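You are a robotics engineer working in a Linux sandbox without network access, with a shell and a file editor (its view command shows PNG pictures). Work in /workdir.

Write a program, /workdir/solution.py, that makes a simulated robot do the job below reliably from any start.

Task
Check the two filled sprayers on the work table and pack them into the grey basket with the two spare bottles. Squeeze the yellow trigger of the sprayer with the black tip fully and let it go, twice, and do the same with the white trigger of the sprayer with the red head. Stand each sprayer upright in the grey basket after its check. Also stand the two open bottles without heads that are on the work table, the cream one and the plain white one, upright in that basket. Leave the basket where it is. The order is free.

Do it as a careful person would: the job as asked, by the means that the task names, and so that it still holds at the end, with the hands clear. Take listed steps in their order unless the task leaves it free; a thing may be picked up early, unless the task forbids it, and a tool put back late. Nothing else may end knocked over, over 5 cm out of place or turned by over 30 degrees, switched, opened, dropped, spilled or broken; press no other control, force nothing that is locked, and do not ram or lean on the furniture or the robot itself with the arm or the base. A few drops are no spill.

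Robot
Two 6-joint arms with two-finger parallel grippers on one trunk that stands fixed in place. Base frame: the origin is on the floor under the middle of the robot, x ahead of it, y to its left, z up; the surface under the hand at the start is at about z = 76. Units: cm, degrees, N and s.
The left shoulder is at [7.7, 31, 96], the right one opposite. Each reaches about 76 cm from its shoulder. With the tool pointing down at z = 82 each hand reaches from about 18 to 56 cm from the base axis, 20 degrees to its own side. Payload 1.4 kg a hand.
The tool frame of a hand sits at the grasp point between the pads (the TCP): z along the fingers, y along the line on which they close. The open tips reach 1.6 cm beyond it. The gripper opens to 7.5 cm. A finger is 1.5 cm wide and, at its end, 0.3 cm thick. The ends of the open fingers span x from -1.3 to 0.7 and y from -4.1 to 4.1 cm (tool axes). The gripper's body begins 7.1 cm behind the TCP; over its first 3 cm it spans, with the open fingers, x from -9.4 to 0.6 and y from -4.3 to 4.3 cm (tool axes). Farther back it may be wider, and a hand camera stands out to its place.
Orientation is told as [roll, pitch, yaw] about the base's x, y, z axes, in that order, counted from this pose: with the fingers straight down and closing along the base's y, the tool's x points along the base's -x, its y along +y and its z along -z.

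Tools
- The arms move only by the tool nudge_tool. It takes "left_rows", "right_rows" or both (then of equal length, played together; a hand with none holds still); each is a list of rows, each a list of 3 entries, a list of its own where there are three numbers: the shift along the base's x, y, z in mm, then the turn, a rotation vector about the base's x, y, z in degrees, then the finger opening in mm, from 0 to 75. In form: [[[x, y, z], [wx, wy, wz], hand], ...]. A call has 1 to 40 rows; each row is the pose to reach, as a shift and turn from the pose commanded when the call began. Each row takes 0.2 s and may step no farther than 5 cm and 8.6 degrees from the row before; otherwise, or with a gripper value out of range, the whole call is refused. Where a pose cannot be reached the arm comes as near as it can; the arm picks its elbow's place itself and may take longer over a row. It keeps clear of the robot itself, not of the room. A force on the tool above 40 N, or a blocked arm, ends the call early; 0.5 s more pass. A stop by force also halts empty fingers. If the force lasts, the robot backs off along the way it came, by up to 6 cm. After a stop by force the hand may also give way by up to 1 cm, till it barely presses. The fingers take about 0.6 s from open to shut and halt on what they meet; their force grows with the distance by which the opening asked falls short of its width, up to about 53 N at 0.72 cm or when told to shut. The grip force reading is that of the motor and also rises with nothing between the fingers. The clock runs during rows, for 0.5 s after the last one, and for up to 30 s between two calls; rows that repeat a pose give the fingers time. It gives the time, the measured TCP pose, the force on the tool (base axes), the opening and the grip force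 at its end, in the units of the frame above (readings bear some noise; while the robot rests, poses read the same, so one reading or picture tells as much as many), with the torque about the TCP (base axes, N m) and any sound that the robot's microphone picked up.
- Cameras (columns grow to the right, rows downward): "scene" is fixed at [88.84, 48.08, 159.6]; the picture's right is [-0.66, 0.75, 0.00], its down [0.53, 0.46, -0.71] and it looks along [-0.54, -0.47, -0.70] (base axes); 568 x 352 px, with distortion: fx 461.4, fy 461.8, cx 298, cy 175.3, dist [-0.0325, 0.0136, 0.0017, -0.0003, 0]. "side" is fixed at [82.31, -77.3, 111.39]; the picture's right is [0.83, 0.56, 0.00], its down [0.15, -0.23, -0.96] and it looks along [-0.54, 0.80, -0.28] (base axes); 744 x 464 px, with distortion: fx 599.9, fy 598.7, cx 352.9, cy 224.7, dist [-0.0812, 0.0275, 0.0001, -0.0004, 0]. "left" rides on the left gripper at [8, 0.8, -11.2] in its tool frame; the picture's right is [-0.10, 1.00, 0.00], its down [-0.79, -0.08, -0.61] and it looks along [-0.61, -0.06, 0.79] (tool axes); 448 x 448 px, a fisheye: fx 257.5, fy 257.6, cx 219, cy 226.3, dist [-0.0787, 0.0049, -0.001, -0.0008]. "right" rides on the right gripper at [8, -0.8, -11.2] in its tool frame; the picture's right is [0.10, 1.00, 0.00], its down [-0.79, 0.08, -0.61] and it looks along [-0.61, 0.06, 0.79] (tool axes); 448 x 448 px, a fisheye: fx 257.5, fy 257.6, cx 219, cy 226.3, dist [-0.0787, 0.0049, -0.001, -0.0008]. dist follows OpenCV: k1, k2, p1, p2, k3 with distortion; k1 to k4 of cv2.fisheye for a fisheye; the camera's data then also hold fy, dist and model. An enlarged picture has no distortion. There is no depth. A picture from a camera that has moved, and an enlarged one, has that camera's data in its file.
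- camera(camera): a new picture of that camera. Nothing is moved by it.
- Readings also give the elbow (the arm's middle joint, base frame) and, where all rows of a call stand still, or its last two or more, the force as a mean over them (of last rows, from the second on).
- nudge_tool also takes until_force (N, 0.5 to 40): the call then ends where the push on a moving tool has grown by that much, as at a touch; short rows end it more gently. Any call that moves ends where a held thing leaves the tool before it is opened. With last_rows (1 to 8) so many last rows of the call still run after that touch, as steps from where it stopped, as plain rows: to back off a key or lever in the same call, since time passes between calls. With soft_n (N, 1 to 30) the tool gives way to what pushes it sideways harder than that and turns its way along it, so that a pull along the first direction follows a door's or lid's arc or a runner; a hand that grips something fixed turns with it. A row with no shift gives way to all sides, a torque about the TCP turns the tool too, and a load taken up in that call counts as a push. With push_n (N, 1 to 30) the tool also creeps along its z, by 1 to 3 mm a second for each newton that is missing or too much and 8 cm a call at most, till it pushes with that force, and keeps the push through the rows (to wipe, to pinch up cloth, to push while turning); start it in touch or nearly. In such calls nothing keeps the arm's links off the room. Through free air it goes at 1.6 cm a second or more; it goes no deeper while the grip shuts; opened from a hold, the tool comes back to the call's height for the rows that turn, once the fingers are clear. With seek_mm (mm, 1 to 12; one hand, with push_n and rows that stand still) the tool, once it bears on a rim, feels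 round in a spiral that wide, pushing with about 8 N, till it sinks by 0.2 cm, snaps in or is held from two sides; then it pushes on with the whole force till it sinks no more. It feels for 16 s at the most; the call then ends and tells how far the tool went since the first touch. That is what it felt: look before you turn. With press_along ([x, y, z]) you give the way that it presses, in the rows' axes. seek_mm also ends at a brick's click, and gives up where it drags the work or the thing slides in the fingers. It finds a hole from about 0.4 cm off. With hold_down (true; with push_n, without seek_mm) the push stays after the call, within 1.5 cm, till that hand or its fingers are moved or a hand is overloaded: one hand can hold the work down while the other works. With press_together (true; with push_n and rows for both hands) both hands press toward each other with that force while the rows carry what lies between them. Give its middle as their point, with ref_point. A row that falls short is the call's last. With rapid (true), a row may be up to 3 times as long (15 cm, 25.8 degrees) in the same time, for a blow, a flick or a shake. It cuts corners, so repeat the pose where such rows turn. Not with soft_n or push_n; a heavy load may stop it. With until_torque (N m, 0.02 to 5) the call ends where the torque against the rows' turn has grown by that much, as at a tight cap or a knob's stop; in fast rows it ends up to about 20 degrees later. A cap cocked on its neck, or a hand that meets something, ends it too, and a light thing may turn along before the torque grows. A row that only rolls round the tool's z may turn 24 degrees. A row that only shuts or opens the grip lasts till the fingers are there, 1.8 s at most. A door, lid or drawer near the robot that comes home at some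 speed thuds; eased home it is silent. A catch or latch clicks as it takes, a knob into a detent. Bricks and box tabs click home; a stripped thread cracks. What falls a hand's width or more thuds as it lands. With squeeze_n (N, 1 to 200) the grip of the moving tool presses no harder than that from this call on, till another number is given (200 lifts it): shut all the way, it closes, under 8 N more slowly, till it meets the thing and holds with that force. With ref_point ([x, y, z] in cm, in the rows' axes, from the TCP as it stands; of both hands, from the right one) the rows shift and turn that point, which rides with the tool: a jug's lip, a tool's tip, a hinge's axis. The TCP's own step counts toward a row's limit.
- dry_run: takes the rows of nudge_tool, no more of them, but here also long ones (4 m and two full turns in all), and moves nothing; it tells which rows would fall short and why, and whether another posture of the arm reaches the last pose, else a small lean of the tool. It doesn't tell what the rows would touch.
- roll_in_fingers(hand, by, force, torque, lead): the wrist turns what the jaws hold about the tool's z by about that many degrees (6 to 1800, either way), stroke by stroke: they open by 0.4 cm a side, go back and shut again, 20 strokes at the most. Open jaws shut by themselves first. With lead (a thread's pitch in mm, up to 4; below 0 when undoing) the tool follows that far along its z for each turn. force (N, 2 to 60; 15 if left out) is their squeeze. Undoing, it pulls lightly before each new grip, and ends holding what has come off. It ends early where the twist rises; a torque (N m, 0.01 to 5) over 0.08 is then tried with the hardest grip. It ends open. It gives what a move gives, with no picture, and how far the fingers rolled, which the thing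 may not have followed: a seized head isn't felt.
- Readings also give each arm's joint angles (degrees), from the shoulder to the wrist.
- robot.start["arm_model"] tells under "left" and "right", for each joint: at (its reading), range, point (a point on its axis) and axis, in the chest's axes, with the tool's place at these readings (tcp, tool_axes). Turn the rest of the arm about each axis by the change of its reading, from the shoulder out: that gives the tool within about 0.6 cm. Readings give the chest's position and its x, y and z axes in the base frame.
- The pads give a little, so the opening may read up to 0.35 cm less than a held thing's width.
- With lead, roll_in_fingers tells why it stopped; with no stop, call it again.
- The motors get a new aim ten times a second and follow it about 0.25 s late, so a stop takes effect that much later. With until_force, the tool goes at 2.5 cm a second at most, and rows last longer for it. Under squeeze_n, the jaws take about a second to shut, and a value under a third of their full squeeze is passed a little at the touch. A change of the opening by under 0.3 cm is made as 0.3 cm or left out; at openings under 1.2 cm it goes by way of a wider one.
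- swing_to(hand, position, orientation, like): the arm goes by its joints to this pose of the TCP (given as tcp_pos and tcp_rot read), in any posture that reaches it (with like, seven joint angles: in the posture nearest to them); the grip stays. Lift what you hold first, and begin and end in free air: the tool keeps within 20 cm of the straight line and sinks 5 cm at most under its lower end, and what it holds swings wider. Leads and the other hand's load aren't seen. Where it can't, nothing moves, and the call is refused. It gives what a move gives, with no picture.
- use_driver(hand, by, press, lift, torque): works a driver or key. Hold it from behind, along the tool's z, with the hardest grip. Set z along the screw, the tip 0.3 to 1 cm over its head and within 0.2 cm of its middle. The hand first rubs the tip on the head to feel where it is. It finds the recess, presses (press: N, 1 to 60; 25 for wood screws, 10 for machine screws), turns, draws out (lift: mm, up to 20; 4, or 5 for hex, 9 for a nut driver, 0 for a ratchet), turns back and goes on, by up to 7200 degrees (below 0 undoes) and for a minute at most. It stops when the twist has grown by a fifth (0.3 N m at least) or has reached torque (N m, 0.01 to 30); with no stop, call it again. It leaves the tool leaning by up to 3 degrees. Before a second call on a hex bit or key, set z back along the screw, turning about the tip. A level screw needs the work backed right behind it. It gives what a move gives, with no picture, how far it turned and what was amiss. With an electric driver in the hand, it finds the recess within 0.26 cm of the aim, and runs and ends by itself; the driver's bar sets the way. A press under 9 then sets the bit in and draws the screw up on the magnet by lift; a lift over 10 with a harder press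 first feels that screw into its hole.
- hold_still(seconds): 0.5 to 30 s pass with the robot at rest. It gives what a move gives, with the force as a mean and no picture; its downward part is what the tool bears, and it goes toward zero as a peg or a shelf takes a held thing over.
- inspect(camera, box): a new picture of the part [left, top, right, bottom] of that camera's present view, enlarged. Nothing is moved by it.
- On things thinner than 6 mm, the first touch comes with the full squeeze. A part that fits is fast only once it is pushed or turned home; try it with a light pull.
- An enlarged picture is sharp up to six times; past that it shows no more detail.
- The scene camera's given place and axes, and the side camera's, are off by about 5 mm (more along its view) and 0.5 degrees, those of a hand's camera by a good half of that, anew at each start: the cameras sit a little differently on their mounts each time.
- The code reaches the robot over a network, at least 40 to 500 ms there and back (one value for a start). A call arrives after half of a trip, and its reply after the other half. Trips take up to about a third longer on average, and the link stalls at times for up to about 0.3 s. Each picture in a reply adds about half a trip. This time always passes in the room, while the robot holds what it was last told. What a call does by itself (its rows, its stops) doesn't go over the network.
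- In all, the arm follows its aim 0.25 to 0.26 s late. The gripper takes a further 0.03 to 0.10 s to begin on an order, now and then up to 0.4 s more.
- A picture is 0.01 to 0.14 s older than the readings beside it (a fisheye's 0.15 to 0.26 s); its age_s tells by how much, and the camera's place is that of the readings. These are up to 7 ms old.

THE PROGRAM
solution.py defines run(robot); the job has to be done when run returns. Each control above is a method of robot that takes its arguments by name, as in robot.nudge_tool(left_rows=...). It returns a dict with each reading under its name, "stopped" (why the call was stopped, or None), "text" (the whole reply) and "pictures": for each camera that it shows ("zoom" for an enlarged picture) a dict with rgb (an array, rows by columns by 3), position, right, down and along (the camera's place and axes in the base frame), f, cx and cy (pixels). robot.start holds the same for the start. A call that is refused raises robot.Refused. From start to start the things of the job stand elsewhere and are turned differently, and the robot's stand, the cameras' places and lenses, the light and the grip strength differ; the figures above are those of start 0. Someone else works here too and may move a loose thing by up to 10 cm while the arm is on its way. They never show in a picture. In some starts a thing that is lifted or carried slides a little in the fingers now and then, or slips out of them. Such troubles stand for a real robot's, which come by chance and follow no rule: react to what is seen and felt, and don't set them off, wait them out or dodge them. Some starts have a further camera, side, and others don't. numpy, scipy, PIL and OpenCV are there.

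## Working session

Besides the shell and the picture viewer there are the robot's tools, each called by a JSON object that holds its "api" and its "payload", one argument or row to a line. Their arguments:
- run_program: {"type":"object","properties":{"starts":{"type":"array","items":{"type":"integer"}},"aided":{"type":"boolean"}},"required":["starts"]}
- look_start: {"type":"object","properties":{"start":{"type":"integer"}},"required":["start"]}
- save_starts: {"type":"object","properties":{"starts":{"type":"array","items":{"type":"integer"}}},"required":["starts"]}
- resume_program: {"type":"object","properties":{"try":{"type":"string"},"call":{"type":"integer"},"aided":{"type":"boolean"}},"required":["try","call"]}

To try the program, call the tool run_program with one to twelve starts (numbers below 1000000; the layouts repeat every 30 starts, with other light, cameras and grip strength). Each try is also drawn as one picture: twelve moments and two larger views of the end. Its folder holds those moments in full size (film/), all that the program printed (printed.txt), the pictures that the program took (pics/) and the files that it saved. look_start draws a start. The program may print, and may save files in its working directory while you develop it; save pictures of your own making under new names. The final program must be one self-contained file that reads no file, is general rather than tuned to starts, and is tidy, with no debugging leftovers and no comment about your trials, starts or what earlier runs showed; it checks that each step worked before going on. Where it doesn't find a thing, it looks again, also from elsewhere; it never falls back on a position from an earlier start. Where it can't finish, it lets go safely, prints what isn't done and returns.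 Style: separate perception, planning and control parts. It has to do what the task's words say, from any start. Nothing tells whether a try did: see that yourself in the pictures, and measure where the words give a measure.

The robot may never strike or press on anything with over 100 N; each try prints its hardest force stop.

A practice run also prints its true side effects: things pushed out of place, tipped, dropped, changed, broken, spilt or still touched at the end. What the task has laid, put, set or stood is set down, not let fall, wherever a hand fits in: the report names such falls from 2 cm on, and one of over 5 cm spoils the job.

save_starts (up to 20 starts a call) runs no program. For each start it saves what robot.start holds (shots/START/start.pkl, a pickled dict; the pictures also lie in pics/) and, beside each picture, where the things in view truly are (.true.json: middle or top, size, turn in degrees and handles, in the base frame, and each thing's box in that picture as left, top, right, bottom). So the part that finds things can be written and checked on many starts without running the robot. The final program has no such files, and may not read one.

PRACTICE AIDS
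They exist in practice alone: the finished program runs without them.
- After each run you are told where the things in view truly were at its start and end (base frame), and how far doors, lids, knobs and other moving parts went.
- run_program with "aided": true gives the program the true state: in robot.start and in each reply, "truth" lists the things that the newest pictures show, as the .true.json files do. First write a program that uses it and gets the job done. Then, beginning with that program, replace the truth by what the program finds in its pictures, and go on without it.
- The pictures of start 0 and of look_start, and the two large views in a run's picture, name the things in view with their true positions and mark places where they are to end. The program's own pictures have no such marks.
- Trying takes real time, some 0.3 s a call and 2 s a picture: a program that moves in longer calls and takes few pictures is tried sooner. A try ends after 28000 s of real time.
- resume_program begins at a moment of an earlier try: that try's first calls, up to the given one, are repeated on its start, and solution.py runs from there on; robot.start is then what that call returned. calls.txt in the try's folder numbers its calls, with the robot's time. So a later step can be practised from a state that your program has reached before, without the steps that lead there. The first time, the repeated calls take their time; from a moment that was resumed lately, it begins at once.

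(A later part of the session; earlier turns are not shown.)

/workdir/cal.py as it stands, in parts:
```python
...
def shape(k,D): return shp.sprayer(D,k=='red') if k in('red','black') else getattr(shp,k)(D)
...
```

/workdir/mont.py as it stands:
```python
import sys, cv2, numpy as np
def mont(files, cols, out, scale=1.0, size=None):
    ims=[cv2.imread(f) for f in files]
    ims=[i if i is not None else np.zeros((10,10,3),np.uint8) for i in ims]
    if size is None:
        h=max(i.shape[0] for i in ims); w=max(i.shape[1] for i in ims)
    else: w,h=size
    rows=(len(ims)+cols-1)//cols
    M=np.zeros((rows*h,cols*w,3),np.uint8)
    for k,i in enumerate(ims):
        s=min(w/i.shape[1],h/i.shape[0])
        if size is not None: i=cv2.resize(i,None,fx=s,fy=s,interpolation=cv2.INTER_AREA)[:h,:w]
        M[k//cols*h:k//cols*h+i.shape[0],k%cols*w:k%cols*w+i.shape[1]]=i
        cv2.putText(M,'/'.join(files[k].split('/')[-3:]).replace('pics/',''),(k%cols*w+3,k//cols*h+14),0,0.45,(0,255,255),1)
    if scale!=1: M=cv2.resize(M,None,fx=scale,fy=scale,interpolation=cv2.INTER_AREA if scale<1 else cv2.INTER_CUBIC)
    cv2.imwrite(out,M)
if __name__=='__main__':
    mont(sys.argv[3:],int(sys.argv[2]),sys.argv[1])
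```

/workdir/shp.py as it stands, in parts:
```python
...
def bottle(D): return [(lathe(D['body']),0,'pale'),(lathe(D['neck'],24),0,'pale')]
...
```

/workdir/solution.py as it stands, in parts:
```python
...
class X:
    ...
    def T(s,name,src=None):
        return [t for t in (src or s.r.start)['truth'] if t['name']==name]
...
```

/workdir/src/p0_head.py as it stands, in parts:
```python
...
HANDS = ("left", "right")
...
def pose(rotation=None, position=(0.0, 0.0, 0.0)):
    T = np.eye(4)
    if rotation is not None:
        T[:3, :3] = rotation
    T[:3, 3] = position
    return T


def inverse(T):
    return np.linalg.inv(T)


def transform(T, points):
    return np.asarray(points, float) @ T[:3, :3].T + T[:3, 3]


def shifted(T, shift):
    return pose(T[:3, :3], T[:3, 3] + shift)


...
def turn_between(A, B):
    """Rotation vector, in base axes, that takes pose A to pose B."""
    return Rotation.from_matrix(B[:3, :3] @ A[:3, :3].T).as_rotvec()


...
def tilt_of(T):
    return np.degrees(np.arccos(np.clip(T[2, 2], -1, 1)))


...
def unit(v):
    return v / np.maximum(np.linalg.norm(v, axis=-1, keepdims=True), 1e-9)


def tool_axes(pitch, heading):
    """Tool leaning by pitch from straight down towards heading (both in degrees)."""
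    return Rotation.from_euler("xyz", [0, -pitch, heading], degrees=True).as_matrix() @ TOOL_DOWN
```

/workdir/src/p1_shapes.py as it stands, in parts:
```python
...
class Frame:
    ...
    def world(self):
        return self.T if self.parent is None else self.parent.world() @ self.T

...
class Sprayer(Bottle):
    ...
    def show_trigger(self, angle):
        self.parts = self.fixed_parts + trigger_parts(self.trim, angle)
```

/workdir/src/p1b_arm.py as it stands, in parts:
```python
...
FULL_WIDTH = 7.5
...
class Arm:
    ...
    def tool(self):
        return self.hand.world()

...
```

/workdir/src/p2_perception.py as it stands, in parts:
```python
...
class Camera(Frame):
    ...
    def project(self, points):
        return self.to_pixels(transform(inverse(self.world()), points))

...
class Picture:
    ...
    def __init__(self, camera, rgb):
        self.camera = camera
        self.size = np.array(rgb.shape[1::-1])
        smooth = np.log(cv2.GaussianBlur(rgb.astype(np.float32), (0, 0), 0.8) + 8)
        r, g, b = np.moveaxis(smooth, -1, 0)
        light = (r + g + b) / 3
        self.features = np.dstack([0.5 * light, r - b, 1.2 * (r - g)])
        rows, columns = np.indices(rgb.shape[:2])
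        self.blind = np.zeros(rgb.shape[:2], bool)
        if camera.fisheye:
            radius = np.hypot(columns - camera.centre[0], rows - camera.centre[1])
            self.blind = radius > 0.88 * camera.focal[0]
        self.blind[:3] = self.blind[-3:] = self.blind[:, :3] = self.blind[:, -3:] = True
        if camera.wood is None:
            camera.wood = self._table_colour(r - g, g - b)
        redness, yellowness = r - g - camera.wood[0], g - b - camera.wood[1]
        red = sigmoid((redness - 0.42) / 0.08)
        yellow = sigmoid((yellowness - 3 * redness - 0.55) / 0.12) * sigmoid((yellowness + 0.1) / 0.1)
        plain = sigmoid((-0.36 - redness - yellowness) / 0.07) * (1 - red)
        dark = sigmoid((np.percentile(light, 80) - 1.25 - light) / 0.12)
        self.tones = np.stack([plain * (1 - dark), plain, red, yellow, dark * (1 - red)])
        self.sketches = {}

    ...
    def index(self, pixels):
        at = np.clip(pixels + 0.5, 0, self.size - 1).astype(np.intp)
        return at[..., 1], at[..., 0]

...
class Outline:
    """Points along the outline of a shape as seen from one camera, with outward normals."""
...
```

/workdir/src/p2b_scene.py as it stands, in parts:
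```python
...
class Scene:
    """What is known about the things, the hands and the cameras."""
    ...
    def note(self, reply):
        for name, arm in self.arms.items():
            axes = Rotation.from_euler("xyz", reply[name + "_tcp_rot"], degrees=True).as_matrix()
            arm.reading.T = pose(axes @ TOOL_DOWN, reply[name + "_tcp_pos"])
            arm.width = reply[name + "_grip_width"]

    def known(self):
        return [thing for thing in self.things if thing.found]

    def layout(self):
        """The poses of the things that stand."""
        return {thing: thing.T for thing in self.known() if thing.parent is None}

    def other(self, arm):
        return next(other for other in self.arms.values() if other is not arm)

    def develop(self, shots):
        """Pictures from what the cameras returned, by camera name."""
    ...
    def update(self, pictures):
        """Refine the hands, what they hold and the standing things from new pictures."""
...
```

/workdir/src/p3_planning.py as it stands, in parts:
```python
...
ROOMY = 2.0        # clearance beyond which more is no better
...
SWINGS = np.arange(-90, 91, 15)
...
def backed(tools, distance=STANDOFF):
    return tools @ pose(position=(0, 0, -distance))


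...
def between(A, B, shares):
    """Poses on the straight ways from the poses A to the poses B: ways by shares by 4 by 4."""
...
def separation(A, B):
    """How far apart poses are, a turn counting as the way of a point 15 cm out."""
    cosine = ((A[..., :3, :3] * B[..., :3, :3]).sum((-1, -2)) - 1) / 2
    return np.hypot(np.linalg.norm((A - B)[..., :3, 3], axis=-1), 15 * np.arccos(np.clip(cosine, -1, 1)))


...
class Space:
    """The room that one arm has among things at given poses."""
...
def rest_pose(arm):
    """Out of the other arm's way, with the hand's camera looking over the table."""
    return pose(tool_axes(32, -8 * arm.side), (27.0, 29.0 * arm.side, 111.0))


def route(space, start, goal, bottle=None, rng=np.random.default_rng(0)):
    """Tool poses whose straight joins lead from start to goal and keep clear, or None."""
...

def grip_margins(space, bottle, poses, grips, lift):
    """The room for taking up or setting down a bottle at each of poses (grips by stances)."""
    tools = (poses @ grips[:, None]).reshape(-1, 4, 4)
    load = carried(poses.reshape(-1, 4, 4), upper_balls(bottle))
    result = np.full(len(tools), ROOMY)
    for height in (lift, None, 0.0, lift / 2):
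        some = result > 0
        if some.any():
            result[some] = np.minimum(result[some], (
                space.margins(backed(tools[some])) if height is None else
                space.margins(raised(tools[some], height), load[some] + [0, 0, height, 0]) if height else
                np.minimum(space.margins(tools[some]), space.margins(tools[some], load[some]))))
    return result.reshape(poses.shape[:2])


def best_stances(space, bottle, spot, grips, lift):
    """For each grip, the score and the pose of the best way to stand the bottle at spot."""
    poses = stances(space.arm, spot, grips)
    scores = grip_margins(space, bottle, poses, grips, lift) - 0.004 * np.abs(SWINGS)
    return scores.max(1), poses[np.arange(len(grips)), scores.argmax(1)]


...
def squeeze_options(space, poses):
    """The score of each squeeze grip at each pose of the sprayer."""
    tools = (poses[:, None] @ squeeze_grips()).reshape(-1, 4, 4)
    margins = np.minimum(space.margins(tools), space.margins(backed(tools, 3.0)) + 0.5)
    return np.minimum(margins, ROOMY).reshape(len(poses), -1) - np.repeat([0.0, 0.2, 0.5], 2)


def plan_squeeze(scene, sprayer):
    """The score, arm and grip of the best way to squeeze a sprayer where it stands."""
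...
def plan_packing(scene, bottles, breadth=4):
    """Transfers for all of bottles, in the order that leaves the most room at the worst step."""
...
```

```bash
cd /workdir && cat > src/p4_control.py <<'E'


# ---------------------------------------------------------------------------
# Control
# ---------------------------------------------------------------------------

class Setback(Exception):
    """A step did not work out; the message tells how."""


class Driver:
    """Moves the arms and takes pictures, and keeps the scene up to date with both."""

    def __init__(self, robot, scene):
        self.robot, self.scene = robot, scene
        self.opening = {name: FULL_WIDTH for name in HANDS}

    def play(self, arm, tools, openings=None, **options):
        """Send true tool poses as rows, counted from where the tool has got to."""
        if openings is None:
            openings = [self.opening[arm.name]] * len(tools)
        self.opening[arm.name] = openings[-1]
        for first in range(0, len(tools), 40):
            now = arm.reading.T
            rows = [[(10 * (aim - now)[:3, 3]).tolist(), np.degrees(turn_between(now, aim)).tolist(),
                     float(10 * opening)]
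                    for aim, opening in zip(np.array(tools[first:first + 40]) @ inverse(arm.hand.T),
                                            openings[first:])]
            reply = self.robot.nudge_tool(**{arm.name + "_rows": rows}, **options)
            self.scene.note(reply)
            self.last = reply  # DEV
            odd = [k + ": " + str(v) for k, v in reply.items() if "reach" in k or "sound" in k or "heard" in k]  # DEV
            if odd: print("   !!", odd)  # DEV
            if reply["stopped"]:
                raise Setback(f"the {arm.name} arm was stopped: {reply['stopped']}")

    def follow(self, arm, path, step):
        """Go along straight lines through the poses of path, gently from each to the next."""
        tools, last = [], arm.tool()
        for goal in path:
            count = int(np.ceil(np.pi / 2 * separation(last, goal) / step)) + 1
            shares = 0.5 - 0.5 * np.cos(np.pi * np.arange(1, count + 1) / count)
            tools += list(between(last[None], goal[None], shares)[0])
            last = goal
        self.play(arm, tools + [last])
        if separation(arm.tool(), last) > 3.0:
            raise Setback(f"the {arm.name} arm did not get where it was sent")

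    def settle(self, arm, goal, tolerance=0.15):
        """Work the tool onto goal against the friction and sag of the joints."""
        trace = []  # DEV
        for _ in range(6):
            trace.append(round(float(np.linalg.norm((arm.tool() - goal)[:3, 3])), 2))  # DEV
            if (np.linalg.norm((arm.tool() - goal)[:3, 3]) < tolerance
                    and separation(arm.tool(), goal) < 3 * tolerance):
                break
            self.follow(arm, [goal], 1.0)
        print("   settle", trace)  # DEV

    def travel(self, arm, goal):
        path = route(Space(self.scene, arm, self.scene.layout()), arm.tool(), goal, arm.load)
        if path is None:
            raise Setback(f"there is no clear way for the {arm.name} arm")
        self.follow(arm, path, 1.6 if arm.load else 2.1)

    def rest(self, arm):
        if separation(arm.tool(), rest_pose(arm)) > 3.0:
            self.travel(arm, rest_pose(arm))

    def grip(self, arm, opening, force=200):
        self.play(arm, [arm.tool()] * 4, [opening] * 4, squeeze_n=force)

    def shoot(self, names):
        shots = {}
        for name in names:
            reply = self.robot.camera(camera=name)
            shots[name] = reply["pictures"][name]
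            self.truth = reply.get("truth")  # DEV
        dev_log(self, shots)  # DEV
        return self.scene.develop(shots)

    def look(self, arm, *others):
        pictures = self.shoot((arm.name,) + others)
        self.scene.update(pictures)
        dev_draw(self, pictures)  # DEV
        return pictures


class Job:
    def __init__(self, robot):
        self.scene = Scene(robot.start)
        self.driver = Driver(robot, self.scene)

    def rise(self):
        """Bring the hands from where they start to their resting poses."""
        for arm in self.scene.arms.values():
            above = pose(tool_axes(16, 0), np.r_[arm.tool()[:2, 3], 104.0])
            self.driver.follow(arm, [above, rest_pose(arm)], 2.1)

    def survey(self):
        pictures = self.driver.shoot(self.scene.cameras)
        self.scene.survey(pictures)
        dev_draw(self.driver, pictures)  # DEV

    def approach(self, arm, bottle, grip, standoff, tolerance):
        """Bring the open hand to grip, a pose in the bottle's frame, steering by its camera."""
        driver = self.driver
        driver.rest(self.scene.other(arm))
        expected = bottle.T
        driver.travel(arm, backed(expected @ grip, standoff))
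        driver.look(arm, "scene")
        for distance in (standoff, 0, 0, 0, 0):
            if not bottle.found or separation(bottle.T, expected) > 2.5:
                raise Setback(f"the {bottle.name} is not where it was")
            goal = backed(bottle.T @ grip, distance)
            if distance == 0 and np.linalg.norm((arm.tool() - goal)[:3, 3]) < 1.3 * tolerance:
                return
            driver.follow(arm, [goal], 1.0)
            driver.settle(arm, goal, tolerance)
            if distance == 0:
                driver.look(arm)
        if separation(arm.tool(), bottle.T @ grip) > 4 * tolerance:
            raise Setback(f"the hand does not line up with the {bottle.name}")
E
cat > devhooks.py <<'E'


import pickle, time
DEV = dict(n=0, log=[])
def dev_log(driver, shots):
    pass
def dev_draw(driver, pictures):
    sc = driver.scene
    DEV['n'] += 1
    ims = []
    for p in pictures:
        k = 1.5 if p.camera.fisheye else 672 / p.rgb.shape[0]
        im = cv2.resize(np.ascontiguousarray(p.rgb[..., ::-1]), None, fx=k, fy=k, interpolation=cv2.INTER_CUBIC)
        for t in sc.known():
            o = Outline(t.parts, t.world(), p.camera, 0.5)
            if len(o.points):
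                for u in p.camera.project(o.points):
                    cv2.circle(im, tuple(np.round((u + .5) * k - .5).astype(int).tolist()), 1, (0, 255, 0), -1)
        ims.append(im[:672])
    cv2.imwrite(f"look{DEV['n']:03d}.jpg", np.hstack(ims))
    out = []
    for t in driver.truth or []:
        if t['name'].endswith('trigger'): out.append(f"{t['name'][:3]}-trig {t['now']}")
    for th in sc.known():
        c = [t for t in driver.truth or [] if t['name'] == ('basket' if th is sc.basket else 'spray bottle')]
        if not c: continue
        mid = transform(th.world(), (0, 0, 5.3 if th is sc.basket else 7.7))
        b = min(c, key=lambda t: np.linalg.norm(mid - t['centre']))
        e = mid - b['centre']
        if np.linalg.norm(e) < 7: out.append(f"{th.name[-8:]}{np.round(e, 1).tolist()}" + (f" tilt {tilt_of(th.world()):.0f}/{b['tilt']}" if b['tilt'] or th.parent else ''))
    print(f"  look{DEV['n']:03d}", ' '.join(out))
E
cat > build.sh <<'E'
#!/bin/bash
# build.sh [dev [extra.py]] : concatenates the parts into solution.py
cd /workdir
P="src/p0_head.py src/p1_shapes.py src/p1b_arm.py src/p2_perception.py src/p2b_scene.py src/p3_planning.py src/p4_control.py"
if [ "$1" = dev ]; then cat $P devhooks.py $2 > solution.py; else cat $P | grep -v '# DEV$' > solution.py; fi
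python3 -m py_compile solution.py && wc -l solution.py
E
chmod +x build.sh
python3 - <<'E'
s=open('/workdir/src/p2_perception.py').read()
s=s.replace("""        self.camera = camera
        self.size""","""        self.camera = camera
        self.rgb = rgb  # DEV
        self.size""")
open('/workdir/src/p2_perception.py','w').write(s)
E
cat > e4.py <<'E'


def run(robot):
    job = Job(robot); sc = job.scene; d = job.driver
    job.rise(); job.survey()
    for s in sc.sprayers:
        score, arm, grip = plan_squeeze(sc, s)
        print(s.name, score, arm.name)
        job.approach(arm, s, grip, 3.0, 0.12)
        side = np.sign(grip[1, 2])
        for dv, dh, force in ((0, 0, 12), (0, 0, 25), (0, 0, 50), (-0.4, 0, 50), (0.4, 0, 50), (0, -0.5, 50)):
            g = shifted(grip, (0, side * dv, dh))
            d.settle(arm, s.T @ g, 0.1)
            entry = arm.tool()
            print('TRY', dv, dh, force, 'rel', np.round((inverse(s.T) @ entry - grip)[:3, 3], 2))
            widths = [6.6, 6.0, 5.4, 4.8, 4.2, 3.6, 3.6, 3.6, 3.6, 3.6]
            tools = [shifted(entry, -s.T[:3, 0] * min(0.8, max(0, (6.5 - w) / 2))) for w in widths]
            d.play(arm, tools, widths, squeeze_n=force)
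            r = d.last
            print('   shut', r[arm.name + '_grip_width'], r[arm.name + '_finger_force'], r[arm.name + '_contact_force'], np.round((inverse(s.T) @ arm.tool() - grip)[:3, 3], 2))
            s.show_trigger(20); d.look(arm); s.show_trigger(0)
            widths = [4.6, 5.2, 5.8, 6.4, 7.0, 7.5, 7.5]
            tools = [shifted(entry, -s.T[:3, 0] * min(0.8, max(0, (6.5 - w) / 2))) for w in widths]
            d.play(arm, tools, widths)
            d.look(arm)
        d.follow(arm, [backed(arm.tool(), 3.0)], 1.0)
        d.rest(arm)
E
./build.sh dev e4.py
```

```text
1427 solution.py
```

{"api": "run_program", "payload": {
  "starts": [1],
  "aided": true
}}

```text
start 1: the program crashed; ended at 85 s after 49 calls; force stops 0; side effects: none; picture: runs/007_start1/film.png
truly, at the start (base frame, cm): black-tipped spray head trigger middle [37.0, 35.5, 92.4], turned to -0.0 degrees (shut 0.0, open 20.0); spray bottle middle [37.0, 32.0, 83.7], turned -90.0 degrees; grey basket top [42.0, 0.5, 76.3], turned -168.0 degrees; red spray head trigger middle [37.0, -25.5, 92.4], turned to -0.0 degrees (shut 0.0, open 20.0); spray bottle middle [37.0, -22.0, 83.7], turned 90.0 degrees; spray bottle middle [52.0, -21.0, 83.7], turned -90.0 degrees; spray bottle middle [66.8, 34.4, 83.7], turned 173.0 degrees; black-tipped spray head nozzle middle [37.0, 36.9, 96.3], turned to 90.0 degrees (shut 0.0, open 90.0); red spray head middle [37.0, -22.4, 86.8], turned 90.0 degrees; black-tipped spray head middle [37.0, 32.4, 86.8], turned -90.0 degrees; red spray head nozzle middle [37.0, -26.9, 96.3], turned to 90.0 degrees (shut 0.0, open 90.0); basket middle [42.0, 0.5, 81.3], turned -168.0 degrees; sponge middle [60.0, 65.0, 77.6]
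truly, at the end (base frame, cm): black-tipped spray head trigger middle [37.0, 35.5, 92.4], turned to -0.0 degrees (shut 0.0, open 20.0); spray bottle middle [37.0, 32.0, 83.7], turned -90.0 degrees; grey basket top [42.0, 0.5, 76.3], turned -168.0 degrees; red spray head trigger middle [39.9, -27.6, 92.4], turned to -0.0 degrees (shut 0.0, open 20.0); spray bottle middle [38.1, -24.6, 83.7], turned 120.0 degrees; spray bottle middle [52.0, -21.0, 83.7], turned -90.0 degrees; spray bottle middle [66.8, 34.4, 83.7], turned 173.0 degrees; red spray head middle [38.3, -24.9, 86.8], turned 120.0 degrees; red spray head nozzle middle [40.6, -28.8, 96.3], turned to 90.0 degrees (shut 0.0, open 90.0); basket middle [42.0, 0.5, 81.3], turned -168.0 degrees
truly, parts that move: black-tipped spray head trigger turns from 0 (shut) to 20 (open) degrees: -0 at the start, -0 to -0 on the way, -0 at the end; red spray head trigger turns from 0 (shut) to 20 (open) degrees: -0 at the start, -0 to -0 on the way, -0 at the end; black-tipped spray head nozzle turns from 0 (shut) to 90 (open) degrees: 90 at the start, 90 to 90 on the way, 90 at the end; red spray head nozzle turns from 0 (shut) to 90 (open) degrees: 90 at the start, 90 to 90 on the way, 90 at the end
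0.25, 0.66, 1.01, 0.56, 0.74]
 0.64/0.4 -0.05/0.7   detect sprayer with the red head [ 35.9 -24.8  76. ] 0.15 0.66
 0.00/0.0 0.00/0.0 0.00/0.0
  look004 bla-trig -0.0 red-trig -0.0 y basket[-0.0, -0.1, 0.0] red head[-0.7, 1.6, -0.1] lack tip[-0.0, -0.4, 0.0] n bottle[-0.3, -0.3, -0.0] n bottle[0.0, -0.1, -0.0]
   settle [0.4, 0.33, 0.14, 0.99, 0.14, 0.76]
 0.66/0.3 -0.04/0.8   detect sprayer with the red head [ 36.8 -24.8  76. ] 0.23 0.74
 0.00/0.0 0.00/0.0 0.98/0.1
  look005 bla-trig -0.0 red-trig -0.0 y basket[-0.0, -0.1, 0.0] red head[-0.8, 2.0, -0.1] lack tip[-0.0, -0.4, 0.0] n bottle[-0.3, -0.3, -0.0] n bottle[0.0, -0.1, -0.0]
   !! ['left hand out of reach, approached as far as the arm can: row 2 (row 2: the arm is stretched; short by 0.4 cm and 1.0 degrees)']
   !! ['left hand out of reach, approached as far as the arm can: row 2 (row 2: the arm is stretched; short by 0.6 cm and 2.0 degrees)']
   !! ['left hand out of reach, approached as far as the arm can: row 2 (row 2: the arm is stretched; short by 0.6 cm and 1.0 degrees)']
   !! ['left hand out of reach, approached as far as the arm can: row 2 (row 2: the arm is stretched; short by 0.6 cm and 1.0 degrees)']
   !! ['left hand out of reach, approached as far as the arm can: row 2 (row 2: the arm is stretched; short by 0.7 cm and 1.0 degrees)']
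   !! ['left hand out of reach, approached as far as the arm can: row 2 (row 2: the arm is stretched; short by 0.6 cm and 1.0 degrees)']
   !! ['left hand out of reach, approached as far as the arm can: row 2 (row 2: the arm is stretched; short by 0.6 cm and 1.0 degrees)']
   settle [0.88, 0.57, 0.57, 0.71, 0.74, 0.87]
 0.62/0.4 -0.07/0.8   detect sprayer with the red head [ 36.5 -24.8  76. ] 0.18 0.74
 0.00/0.0 0.02/0.0 0.00/0.0
  look006 bla-trig -0.0 red-trig -0.0 y basket[-0.1, 0.0, 0.0] red head[-0.6, 1.9, -0.0] lack tip[-0.0, -0.4, 0.0] n bottle[-0.3, -0.3, -0.0] n bottle[0.0, -0.1, -0.0]
Traceback (most recent call last):
  File "solution.py", line 1409, in run
    job.approach(arm, s, grip, 3.0, 0.12)
    ~~~~~~~~~~~~^^^^^^^^^^^^^^^^^^^^^^^^^
  File "solution.py", line 1369, in approach
    raise Setback(f"the hand does not line up with the {bottle.name}")
<run_path>.Setback: the hand does not line up with the sprayer with the red head
```

```bash
cd /workdir && head -30 runs/007_start1/printed.txt; ls runs/007_start1; cat runs/007_start1/calls.txt | cut -c1-150 | head -30; cd runs/007_start1; python3 ../../mont.py ../../v/a.png 2 look002.jpg look003.jpg
```

```text
   detect grey basket [41.5  1.2 76. ] 0.61 2.0
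   detect sprayer with the red head [ 36.5 -21.5  76. ] 0.61 2.0
   detect sprayer with the black tip [36.4 33.2 76. ] 0.56 1.72
   detect first open bottle [66.5 35.6 76. ] 0.86 2.0
   detect second open bottle [ 51.6 -20.4  76. ] 0.9 1.84
 0.74/3.6 0.73/3.5 0.78/3.1 0.87/3.7 0.85/2.9
 0.74/3.6 0.73/3.5 0.77/3.1 0.87/3.7 0.86/2.9
  look001 bla-trig -0.0 red-trig -0.0 y basket[0.0, -0.2, 0.0] red head[0.1, -0.1, 0.0] lack tip[-0.1, -0.4, 0.0] n bottle[-0.2, -0.3, -0.0] n bottle[0.0, -0.1, -0.0]
sprayer with the red head 2.0 left
 0.70/1.3 0.55/1.8 0.68/1.0 0.94/1.0 0.97/0.8
  look002 bla-trig -0.0 red-trig -0.0 y basket[0.0, -0.2, 0.0] red head[0.1, -0.1, 0.0] lack tip[-0.0, -0.4, 0.0] n bottle[-0.3, -0.3, -0.0] n bottle[0.0, -0.1, -0.0]
   settle [1.08, 0.21, 0.19, 0.13, 0.68, 0.66]
   settle [0.61, 0.43, 0.21, 0.25, 0.17, 0.81]
 0.61/0.3 0.13/0.8   detect sprayer with the red head [ 36.2 -23.6  76. ] 0.18 0.76
 0.00/0.0 0.00/0.0 0.53/0.1
  look003 bla-trig -0.0 red-trig -0.0 y basket[0.0, -0.2, 0.0] red head[-0.1, 0.5, 0.0] lack tip[-0.0, -0.4, 0.0] n bottle[-0.3, -0.3, -0.0] n bottle[0.0, -0.1, -0.0]
   settle [0.73, 0.25, 0.66, 1.01, 0.56, 0.74]
 0.64/0.4 -0.05/0.7   detect sprayer with the red head [ 35.9 -24.8  76. ] 0.15 0.66
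 0.00/0.0 0.00/0.0 0.00/0.0
  look004 bla-trig -0.0 red-trig -0.0 y basket[-0.0, -0.1, 0.0] red head[-0.7, 1.6, -0.1] lack tip[-0.0, -0.4, 0.0] n bottle[-0.3, -0.3, -0.0] n bottle[0.0, -0.1, -0.0]
   settle [0.4, 0.33, 0.14, 0.99, 0.14, 0.76]
 0.66/0.3 -0.04/0.8   detect sprayer with the red head [ 36.8 -24.8  76. ] 0.23 0.74
 0.00/0.0 0.00/0.0 0.98/0.1
  look005 bla-trig -0.0 red-trig -0.0 y basket[-0.0, -0.1, 0.0] red head[-0.8, 2.0, -0.1] lack tip[-0.0, -0.4, 0.0] n bottle[-0.3, -0.3, -0.0] n bottle[0.0, -0.1, -0.0]
   !! ['left hand out of reach, approached as far as the arm can: row 2 (row 2: the arm is stretched; short by 0.4 cm and 1.0 degrees)']
   !! ['left hand out of reach, approached as far as the arm can: row 2 (row 2: the arm is stretched; short by 0.6 cm and 2.0 degrees)']
   !! ['left hand out of reach, approached as far as the arm can: row 2 (row 2: the arm is stretched; short by 0.6 cm and 1.0 degrees)']
   !! ['left hand out of reach, approached as far as the arm can: row 2 (row 2: the arm is stretched; short by 0.6 cm and 1.0 degrees)']
   !! ['left hand out of reach, approached as far as the arm can: row 2 (row 2: the arm is stretched; short by 0.7 cm and 1.0 degrees)']
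   !! ['left hand out of reach, approached as far as the arm can: row 2 (row 2: the arm is stretched; short by 0.6 cm and 1.0 degrees)']
calls.txt
film
film.png
look001.jpg
look002.jpg
look003.jpg
look004.jpg
look005.jpg
look006.jpg
pics
printed.txt
solution.py
1 6.2 s nudge_tool
2 12.7 s nudge_tool
3 13.0 s camera
4 13.4 s camera
5 13.8 s camera
6 14.2 s camera
7 27.9 s nudge_tool
8 30.1 s nudge_tool
9 30.4 s camera
10 30.8 s camera
11 32.9 s nudge_tool
12 34.5 s nudge_tool
13 35.9 s nudge_tool
14 37.2 s nudge_tool
15 38.6 s nudge_tool
16 40.2 s nudge_tool
17 41.8 s nudge_tool
18 43.9 s nudge_tool
19 45.3 s nudge_tool
20 46.7 s nudge_tool
21 48.1 s nudge_tool
22 49.4 s nudge_tool
23 50.8 s nudge_tool
24 52.4 s nudge_tool
25 52.7 s camera
26 55.3 s nudge_tool
27 56.9 s nudge_tool
28 58.2 s nudge_tool
29 59.8 s nudge_tool
30 61.4 s nudge_tool
```

View /workdir/runs/007_start1/film.png

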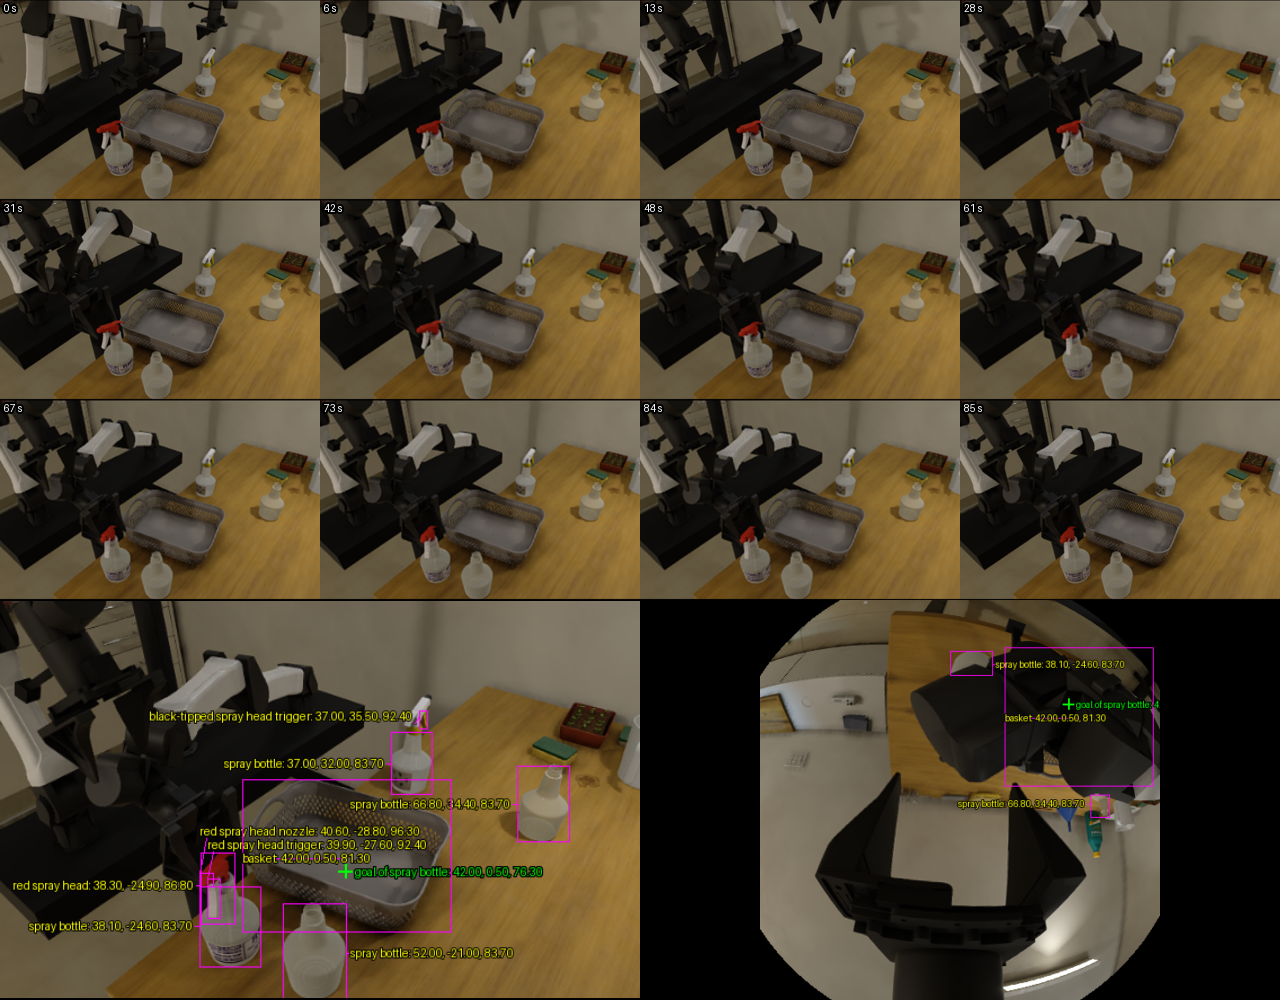

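View /workdir/v/a.png

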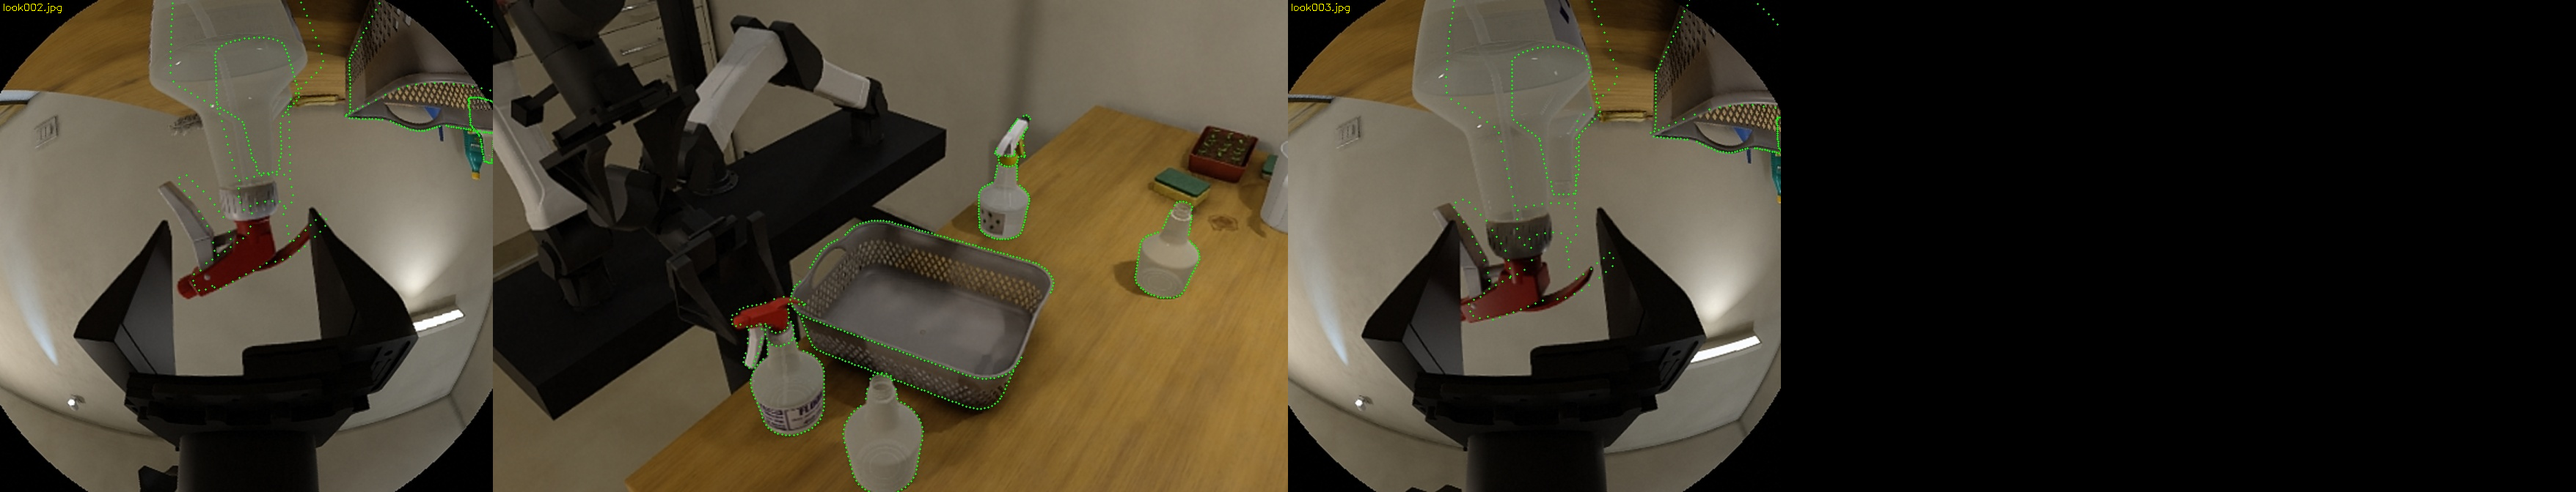

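```bash
cd /workdir && cat > e5.py <<'E'


def run(robot):
    sc = Scene(robot.start); d = Driver(robot, sc)
    job = Job.__new__(Job); job.scene = sc; job.driver = d
    job.rise()
    arm = sc.arms['left']
    d.follow(arm, [pose(tool_axes(65, 0), (48, 28, 104))], 2.1)
    def J(): return np.array(d.last['left_joint angles'])[[0, 1, 3, 4, 5, 6]]
    def step(shift, rot=(0, 0, 0), n=2):
        T = arm.reading.T; q = J()
        d.last = robot.nudge_tool(left_rows=[[list(10 * np.array(shift, float)), list(map(float, rot)), 75]] * n); sc.note(d.last)
        print(shift, rot, np.round((arm.reading.T - T)[:3, 3], 2), np.round(np.degrees(turn_between(T, arm.reading.T)), 1), np.round(J() - q, 1))
    step((0, 0, 0)); step((0, 0, 0))
    for ax in np.eye(3):
        for s in (1, -1):
            for _ in range(5): step(tuple((0.2 * s * ax).tolist()))
    for s in (1, -1):
        for _ in range(4): step((0, 0, 0), (0, s * 0.7, 0))
    print(d.last['text'])
E
./build.sh dev e5.py
```

```text
1420 solution.py
```

{"api": "run_program", "payload": {
  "starts": [1],
  "aided": true
}}

```text
start 1: the program ran to its end; ended at 65 s after 43 calls; force stops 0; side effects: none; picture: runs/008_start1/film.png
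truly, at the start (base frame, cm): black-tipped spray head trigger middle [37.0, 35.5, 92.4], turned to -0.0 degrees (shut 0.0, open 20.0); spray bottle middle [37.0, 32.0, 83.7], turned -90.0 degrees; grey basket top [42.0, 0.5, 76.3], turned -168.0 degrees; red spray head trigger middle [37.0, -25.5, 92.4], turned to -0.0 degrees (shut 0.0, open 20.0); spray bottle middle [37.0, -22.0, 83.7], turned 90.0 degrees; spray bottle middle [52.0, -21.0, 83.7], turned -90.0 degrees; spray bottle middle [66.8, 34.4, 83.7], turned 173.0 degrees; black-tipped spray head nozzle middle [37.0, 36.9, 96.3], turned to 90.0 degrees (shut 0.0, open 90.0); red spray head middle [37.0, -22.4, 86.8], turned 90.0 degrees; black-tipped spray head middle [37.0, 32.4, 86.8], turned -90.0 degrees; red spray head nozzle middle [37.0, -26.9, 96.3], turned to 90.0 degrees (shut 0.0, open 90.0); basket middle [42.0, 0.5, 81.3], turned -168.0 degrees; sponge middle [60.0, 65.0, 77.6]
truly, at the end (base frame, cm): black-tipped spray head trigger middle [37.0, 35.5, 92.4], turned to -0.0 degrees (shut 0.0, open 20.0); spray bottle middle [37.0, 32.0, 83.7], turned -90.0 degrees; grey basket top [42.0, 0.5, 76.3], turned -168.0 degrees; red spray head trigger middle [37.0, -25.5, 92.4], turned to -0.0 degrees (shut 0.0, open 20.0); spray bottle middle [37.0, -22.0, 83.7], turned 90.0 degrees; spray bottle middle [52.0, -21.0, 83.7], turned -90.0 degrees; spray bottle middle [66.8, 34.4, 83.7], turned 173.0 degrees; black-tipped spray head middle [37.0, 32.4, 86.8], turned -90.0 degrees; black-tipped spray head nozzle middle [37.0, 36.9, 96.3], turned to 90.0 degrees (shut 0.0, open 90.0); red spray head nozzle middle [37.0, -26.9, 96.3], turned to 90.0 degrees (shut 0.0, open 90.0); red spray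 head middle [37.0, -22.4, 86.8], turned 90.0 degrees; basket middle [42.0, 0.5, 81.3], turned -168.0 degrees
truly, parts that move: black-tipped spray head trigger turns from 0 (shut) to 20 (open) degrees: -0 at the start, -0 to -0 on the way, -0 at the end; red spray head trigger turns from 0 (shut) to 20 (open) degrees: -0 at the start, -0 to -0 on the way, -0 at the end; black-tipped spray head nozzle turns from 0 (shut) to 90 (open) degrees: 90 at the start, 90 to 90 on the way, 90 at the end; red spray head nozzle turns from 0 (shut) to 90 (open) degrees: 90 at the start, 90 to 90 on the way, 90 at the end
 0.3  0. ]
(-0.0, -0.2, -0.0) (0, 0, 0) [ 0.   -0.12  0.  ] [ 0.  -0.  -0.1] [ 0.2  0.  -0.1  0.1  0.1  0. ]
(0.0, 0.0, 0.2) (0, 0, 0) [ 0.   -0.07 -0.02] [0.  0.1 0.1] [0.2 0.  0.  0.  0.2 0.1]
(0.0, 0.0, 0.2) (0, 0, 0) [-0.16 -0.07 -0.14] [ 0.   0.5 -0.1] [ 0.1 -0.1  0.   0.7  0.1  0. ]
(0.0, 0.0, 0.2) (0, 0, 0) [0.03 0.05 0.2 ] [-0.  -0.1  0.1] [ 0.   0.  -0.4  0.3 -0.1  0. ]
(0.0, 0.0, 0.2) (0, 0, 0) [ 0.04 -0.02  0.18] [0. 0. 0.] [ 0.   0.  -0.5  0.4  0.   0. ]
(0.0, 0.0, 0.2) (0, 0, 0) [-0.09 -0.01  0.29] [0. 0. 0.] [ 0.  -0.3 -0.2  0.6  0.   0. ]
(-0.0, -0.0, -0.2) (0, 0, 0) [0.   0.   0.02] [-0.  -0.1  0. ] [ 0.   0.  -0.1  0.   0.   0. ]
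(-0.0, -0.0, -0.2) (0, 0, 0) [0.01 0.02 0.02] [0. 0. 0.] [-0.1  0.   0.1 -0.1  0.   0. ]
(-0.0, -0.0, -0.2) (0, 0, 0) [-0.03 -0.01 -0.16] [0. 0. 0.] [ 0.1  0.   0.3 -0.3  0.1  0.1]
(-0.0, -0.0, -0.2) (0, 0, 0) [-0.01  0.   -0.18] [-0.  -0.2 -0. ] [ 0.   0.   0.6 -0.8  0.   0. ]
(-0.0, -0.0, -0.2) (0, 0, 0) [ 0.03  0.01 -0.03] [-0.  -0.1  0.1] [-0.1  0.   0.2 -0.3  0.  -0.1]
(0, 0, 0) (0, 0.7, 0) [-0.06  0.01 -0.13] [-0.1  0.3 -0.2] [ 0.   0.   0.   0.3 -0.1  0.1]
(0, 0, 0) (0, 0.7, 0) [-0.13  0.06 -0.13] [0.  0.6 0.1] [-0.1  0.  -0.3  0.8 -0.1  0. ]
(0, 0, 0) (0, 0.7, 0) [ 0.08 -0.05  0.13] [ 0.1  0.4 -0. ] [ 0.1  0.3 -0.9  1.   0.1 -0.1]
(0, 0, 0) (0, 0.7, 0) [0.01 0.07 0.06] [-0.1  0.8  0. ] [-0.2  0.4 -1.   1.4 -0.3  0.1]
(0, 0, 0) (0, -0.7, 0) [ 0.07 -0.07  0.15] [-0.1 -0.4 -0.1] [ 0.1  0.   0.  -0.3  0.   0.1]
(0, 0, 0) (0, -0.7, 0) [ 0.08 -0.07 -0.15] [-0.  -0.5 -0. ] [ 0.1 -0.1  0.8 -1.3  0.1  0. ]
(0, 0, 0) (0, -0.7, 0) [ 0.03  0.03 -0.16] [ 0.  -0.3  0.3] [ 0.1  0.   0.6 -0.9  0.4  0.1]
(0, 0, 0) (0, -0.7, 0) [ 0.01  0.05 -0.12] [-0.  -0.6 -0.1] [-0.1 -0.2  1.  -1.3 -0.1 -0.1]
time: 64.8
left_tcp_pos: [48.23, 27.92, 104.06]
left_tcp_rot: [0.7, -65.4, -0.5]
left_contact_force: [4.2, -0.2, 1.0]
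left_torque: [0.03, 0.0, 0.0]
left_grip_width: 7.49
left_finger_force: 0.0
left_joint angles: [4.3, -10.1, 0.0, 122.9, 1.9, 94.2, 1.6]
left_elbow: [3.4, 30.19, 122.0]
right_tcp_pos: [27.05, -29.11, 110.71]
right_tcp_rot: [-0.3, -31.3, 7.8]
right_contact_force: [-0.1, 1.0, -2.8]
right_torque: [0.0, -0.03, -0.06]
right_grip_width: 7.49
right_finger_force: 0.1
right_joint angles: [1.1, -24.4, 0.0, 95.8, 77.5, 86.8, -5.8]
right_elbow: [-2.91, -30.19, 119.99]
left joints allow a turn about the tool's z of: [120.0, -120.0]
chest position: [-0.01, -0.01, 96.0]
chest axes: [[1.0, 0.0, 0.0], [0.0, 1.0, 0.0], [0.0, 0.0, 1.0]]
```

```bash
cd /workdir && head -24 runs/008_start1/printed.txt; ls runs/007_start1/pics | head -30
```

```text
(0, 0, 0) (0, 0, 0) [0. 0. 0.] [0. 0. 0.] [0. 0. 0. 0. 0. 0.]
(0, 0, 0) (0, 0, 0) [0. 0. 0.] [0. 0. 0.] [0. 0. 0. 0. 0. 0.]
(0.2, 0.0, 0.0) (0, 0, 0) [ 0.12 -0.02 -0.32] [0.  0.4 0.1] [ 0.   0.5 -0.1 -0.2  0.  -0.1]
(0.2, 0.0, 0.0) (0, 0, 0) [0.28 0.   0.02] [0. 0. 0.] [-0.1  0.6 -0.4 -0.2  0.   0. ]
(0.2, 0.0, 0.0) (0, 0, 0) [ 0.14  0.02 -0.11] [0.  0.1 0.1] [ 0.   0.4 -0.2 -0.1  0.   0. ]
(0.2, 0.0, 0.0) (0, 0, 0) [ 0.23 -0.02 -0.03] [0. 0. 0.] [ 0.   0.5 -0.3 -0.2  0.   0. ]
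(0.2, 0.0, 0.0) (0, 0, 0) [0.1  0.02 0.02] [0. 0. 0.] [-0.1  0.3 -0.2  0.   0.   0. ]
(-0.2, -0.0, -0.0) (0, 0, 0) [ 0.02 -0.02  0.05] [-0.  -0.1  0. ] [ 0.1 -0.1  0.  -0.1  0.   0. ]
(-0.2, -0.0, -0.0) (0, 0, 0) [-0.01  0.01  0.01] [-0.  -0.1  0. ] [-0.1  0.  -0.1  0.1  0.   0. ]
(-0.2, -0.0, -0.0) (0, 0, 0) [-0.09  0.05  0.07] [-0.  -0.1 -0.1] [ 0.  -0.3  0.2  0.   0.   0. ]
(-0.2, -0.0, -0.0) (0, 0, 0) [-0.19 -0.07  0.16] [-0.  -0.2  0. ] [ 0.1 -0.6  0.3  0.   0.   0. ]
(-0.2, -0.0, -0.0) (0, 0, 0) [-0.09 -0.01  0.07] [-0.  -0.1 -0. ] [ 0.  -0.2  0.1  0.   0.   0. ]
(0.0, 0.2, 0.0) (0, 0, 0) [-0.01  0.14 -0.01] [-0.   0.   0.1] [-0.2  0.   0.1  0.  -0.1  0. ]
(0.0, 0.2, 0.0) (0, 0, 0) [-0.05  0.24  0.01] [-0.1  0.   0.2] [-0.4 -0.2  0.1  0.1 -0.2  0. ]
(0.0, 0.2, 0.0) (0, 0, 0) [-0.01  0.28 -0.06] [-0.1  0.   0.1] [-0.5  0.   0.1 -0.1 -0.4 -0.1]
(0.0, 0.2, 0.0) (0, 0, 0) [0.02 0.1  0.  ] [-0. -0.  0.] [-0.2  0.   0.   0.  -0.2  0. ]
(0.0, 0.2, 0.0) (0, 0, 0) [0.01 0.11 0.02] [-0.   0.1 -0. ] [-0.2  0.  -0.1  0.1 -0.2 -0.1]
(-0.0, -0.2, -0.0) (0, 0, 0) [-0.03 -0.1  -0.01] [ 0.  -0.1 -0.1] [ 0.1  0.   0.1 -0.1  0.1  0. ]
(-0.0, -0.2, -0.0) (0, 0, 0) [ 0.01 -0.17  0.01] [ 0.   0.  -0.1] [0.3 0.  0.  0.  0.1 0.1]
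(-0.0, -0.2, -0.0) (0, 0, 0) [-0.01 -0.2  -0.01] [ 0.1 -0.  -0.1] [ 0.4  0.  -0.1  0.1  0.3  0. ]
(-0.0, -0.2, -0.0) (0, 0, 0) [-0.01 -0.16  0.02] [ 0.1 -0.  -0.1] [ 0.3  0.   0.1 -0.1  0.3  0. ]
(-0.0, -0.2, -0.0) (0, 0, 0) [ 0.   -0.12  0.  ] [ 0.  -0.  -0.1] [ 0.2  0.  -0.1  0.1  0.1  0. ]
(0.0, 0.0, 0.2) (0, 0, 0) [ 0.   -0.07 -0.02] [0.  0.1 0.1] [0.2 0.  0.  0.  0.2 0.1]
(0.0, 0.0, 0.2) (0, 0, 0) [-0.16 -0.07 -0.14] [ 0.   0.5 -0.1] [ 0.1 -0.1  0.   0.7  0.1  0. ]
000_left.json
000_left.png
000_right.json
000_right.png
000_scene.json
000_scene.png
000_side.json
000_side.png
005_scene.json
005_scene.png
006_right.json
006_right.png
007_left.json
007_left.png
008_side.json
008_side.png
012_left.json
012_left.png
013_scene.json
013_scene.png
031_left.json
031_left.png
041_left.json
041_left.png
051_left.json
051_left.png
061_left.json
061_left.png
```

```bash
cd /workdir && python3 - <<'E'
s=open('devhooks.py').read()
s=s.replace("""def dev_log(driver, shots):
    pass
""","""def dev_state(sc):
    return dict(things=[(t.T.copy(), next((n for n, a in sc.arms.items() if t.parent is a.hand), None), t.found, getattr(t, 'packed', 0), t.pivot.copy(), getattr(t, 'angle', 0)) for t in sc.things],
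                arms={n: (a.reading.T.copy(), a.hand.T.copy(), a.width) for n, a in sc.arms.items()},
                cams={n: (c.T.copy(), c.wood, c.aimed) for n, c in sc.cameras.items()})
def dev_log(driver, shots, focus=None):
    if not DEV['n']:
        pickle.dump(dict(driver.robot.start), open('start.pkl', 'wb'))
    pickle.dump(dict(state=dev_state(driver.scene), shots=shots, truth=driver.truth, focus=getattr(driver, 'focus', None)), open(f"look{DEV['n'] + 1:03d}.pkl", 'wb'))
""")
open('devhooks.py','w').write(s)
s=open('src/p3_planning.py').read()
s=s.replace('''def grip_margins(''','''def strain(arm, tools):
    """What speaks against tool poses: a wrist turned aside and an arm stretched out."""
    out = (tools[..., :3, 3] - arm.base) * [1, 1, 0]
    ahead = np.cross(tools[..., :3, 1], UP)
    aside = np.arccos(np.clip((unit(out) * unit(ahead)).sum(-1), -1, 1))
    return 0.25 * aside + 0.01 * np.maximum(np.linalg.norm(out, axis=-1) - 40, 0)


def grip_margins(''')
s=s.replace("    return result.reshape(poses.shape[:2])","    return (result - strain(space.arm, tools) * (result > 0) * result / ROOMY).reshape(poses.shape[:2])")
s=s.replace("grip_margins(space, bottle, poses, grips, lift) - 0.004 * np.abs(SWINGS)","grip_margins(space, bottle, poses, grips, lift)")
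s=s.replace("    return np.minimum(margins, ROOMY).reshape(len(poses), -1) - np.repeat([0.0, 0.2, 0.5], 2)","    scores = np.minimum(margins, ROOMY) - 1.5 * strain(space.arm, tools)\n    return scores.reshape(len(poses), -1) - np.repeat([0.0, 0.2, 0.5], 2)")
open('src/p3_planning.py','w').write(s)
E
cat > e6.py <<'E'


def run(robot):
    job = Job(robot); sc = job.scene; d = job.driver
    job.rise(); job.survey()
    def view(arm, T, b, *others):
        d.rest(sc.other(arm)); d.travel(arm, T); d.focus = sc.things.index(b)
        dev_draw(d, d.shoot((arm.name,) + others))
    for s in sc.sprayers:
        score, arm, grip = plan_squeeze(sc, s)
        print(s.name, score, arm.name)
        if score > 1:
            view(arm, backed(s.T @ grip, 4.0), s, 'scene')
    for t in plan_packing(sc, sc.bottles):
        if t.start is not None:
            view(t.arm, backed(t.start @ t.grip, 6.0), t.bottle, 'scene')
E
./build.sh dev e6.py
```

```text
1431 solution.py
```

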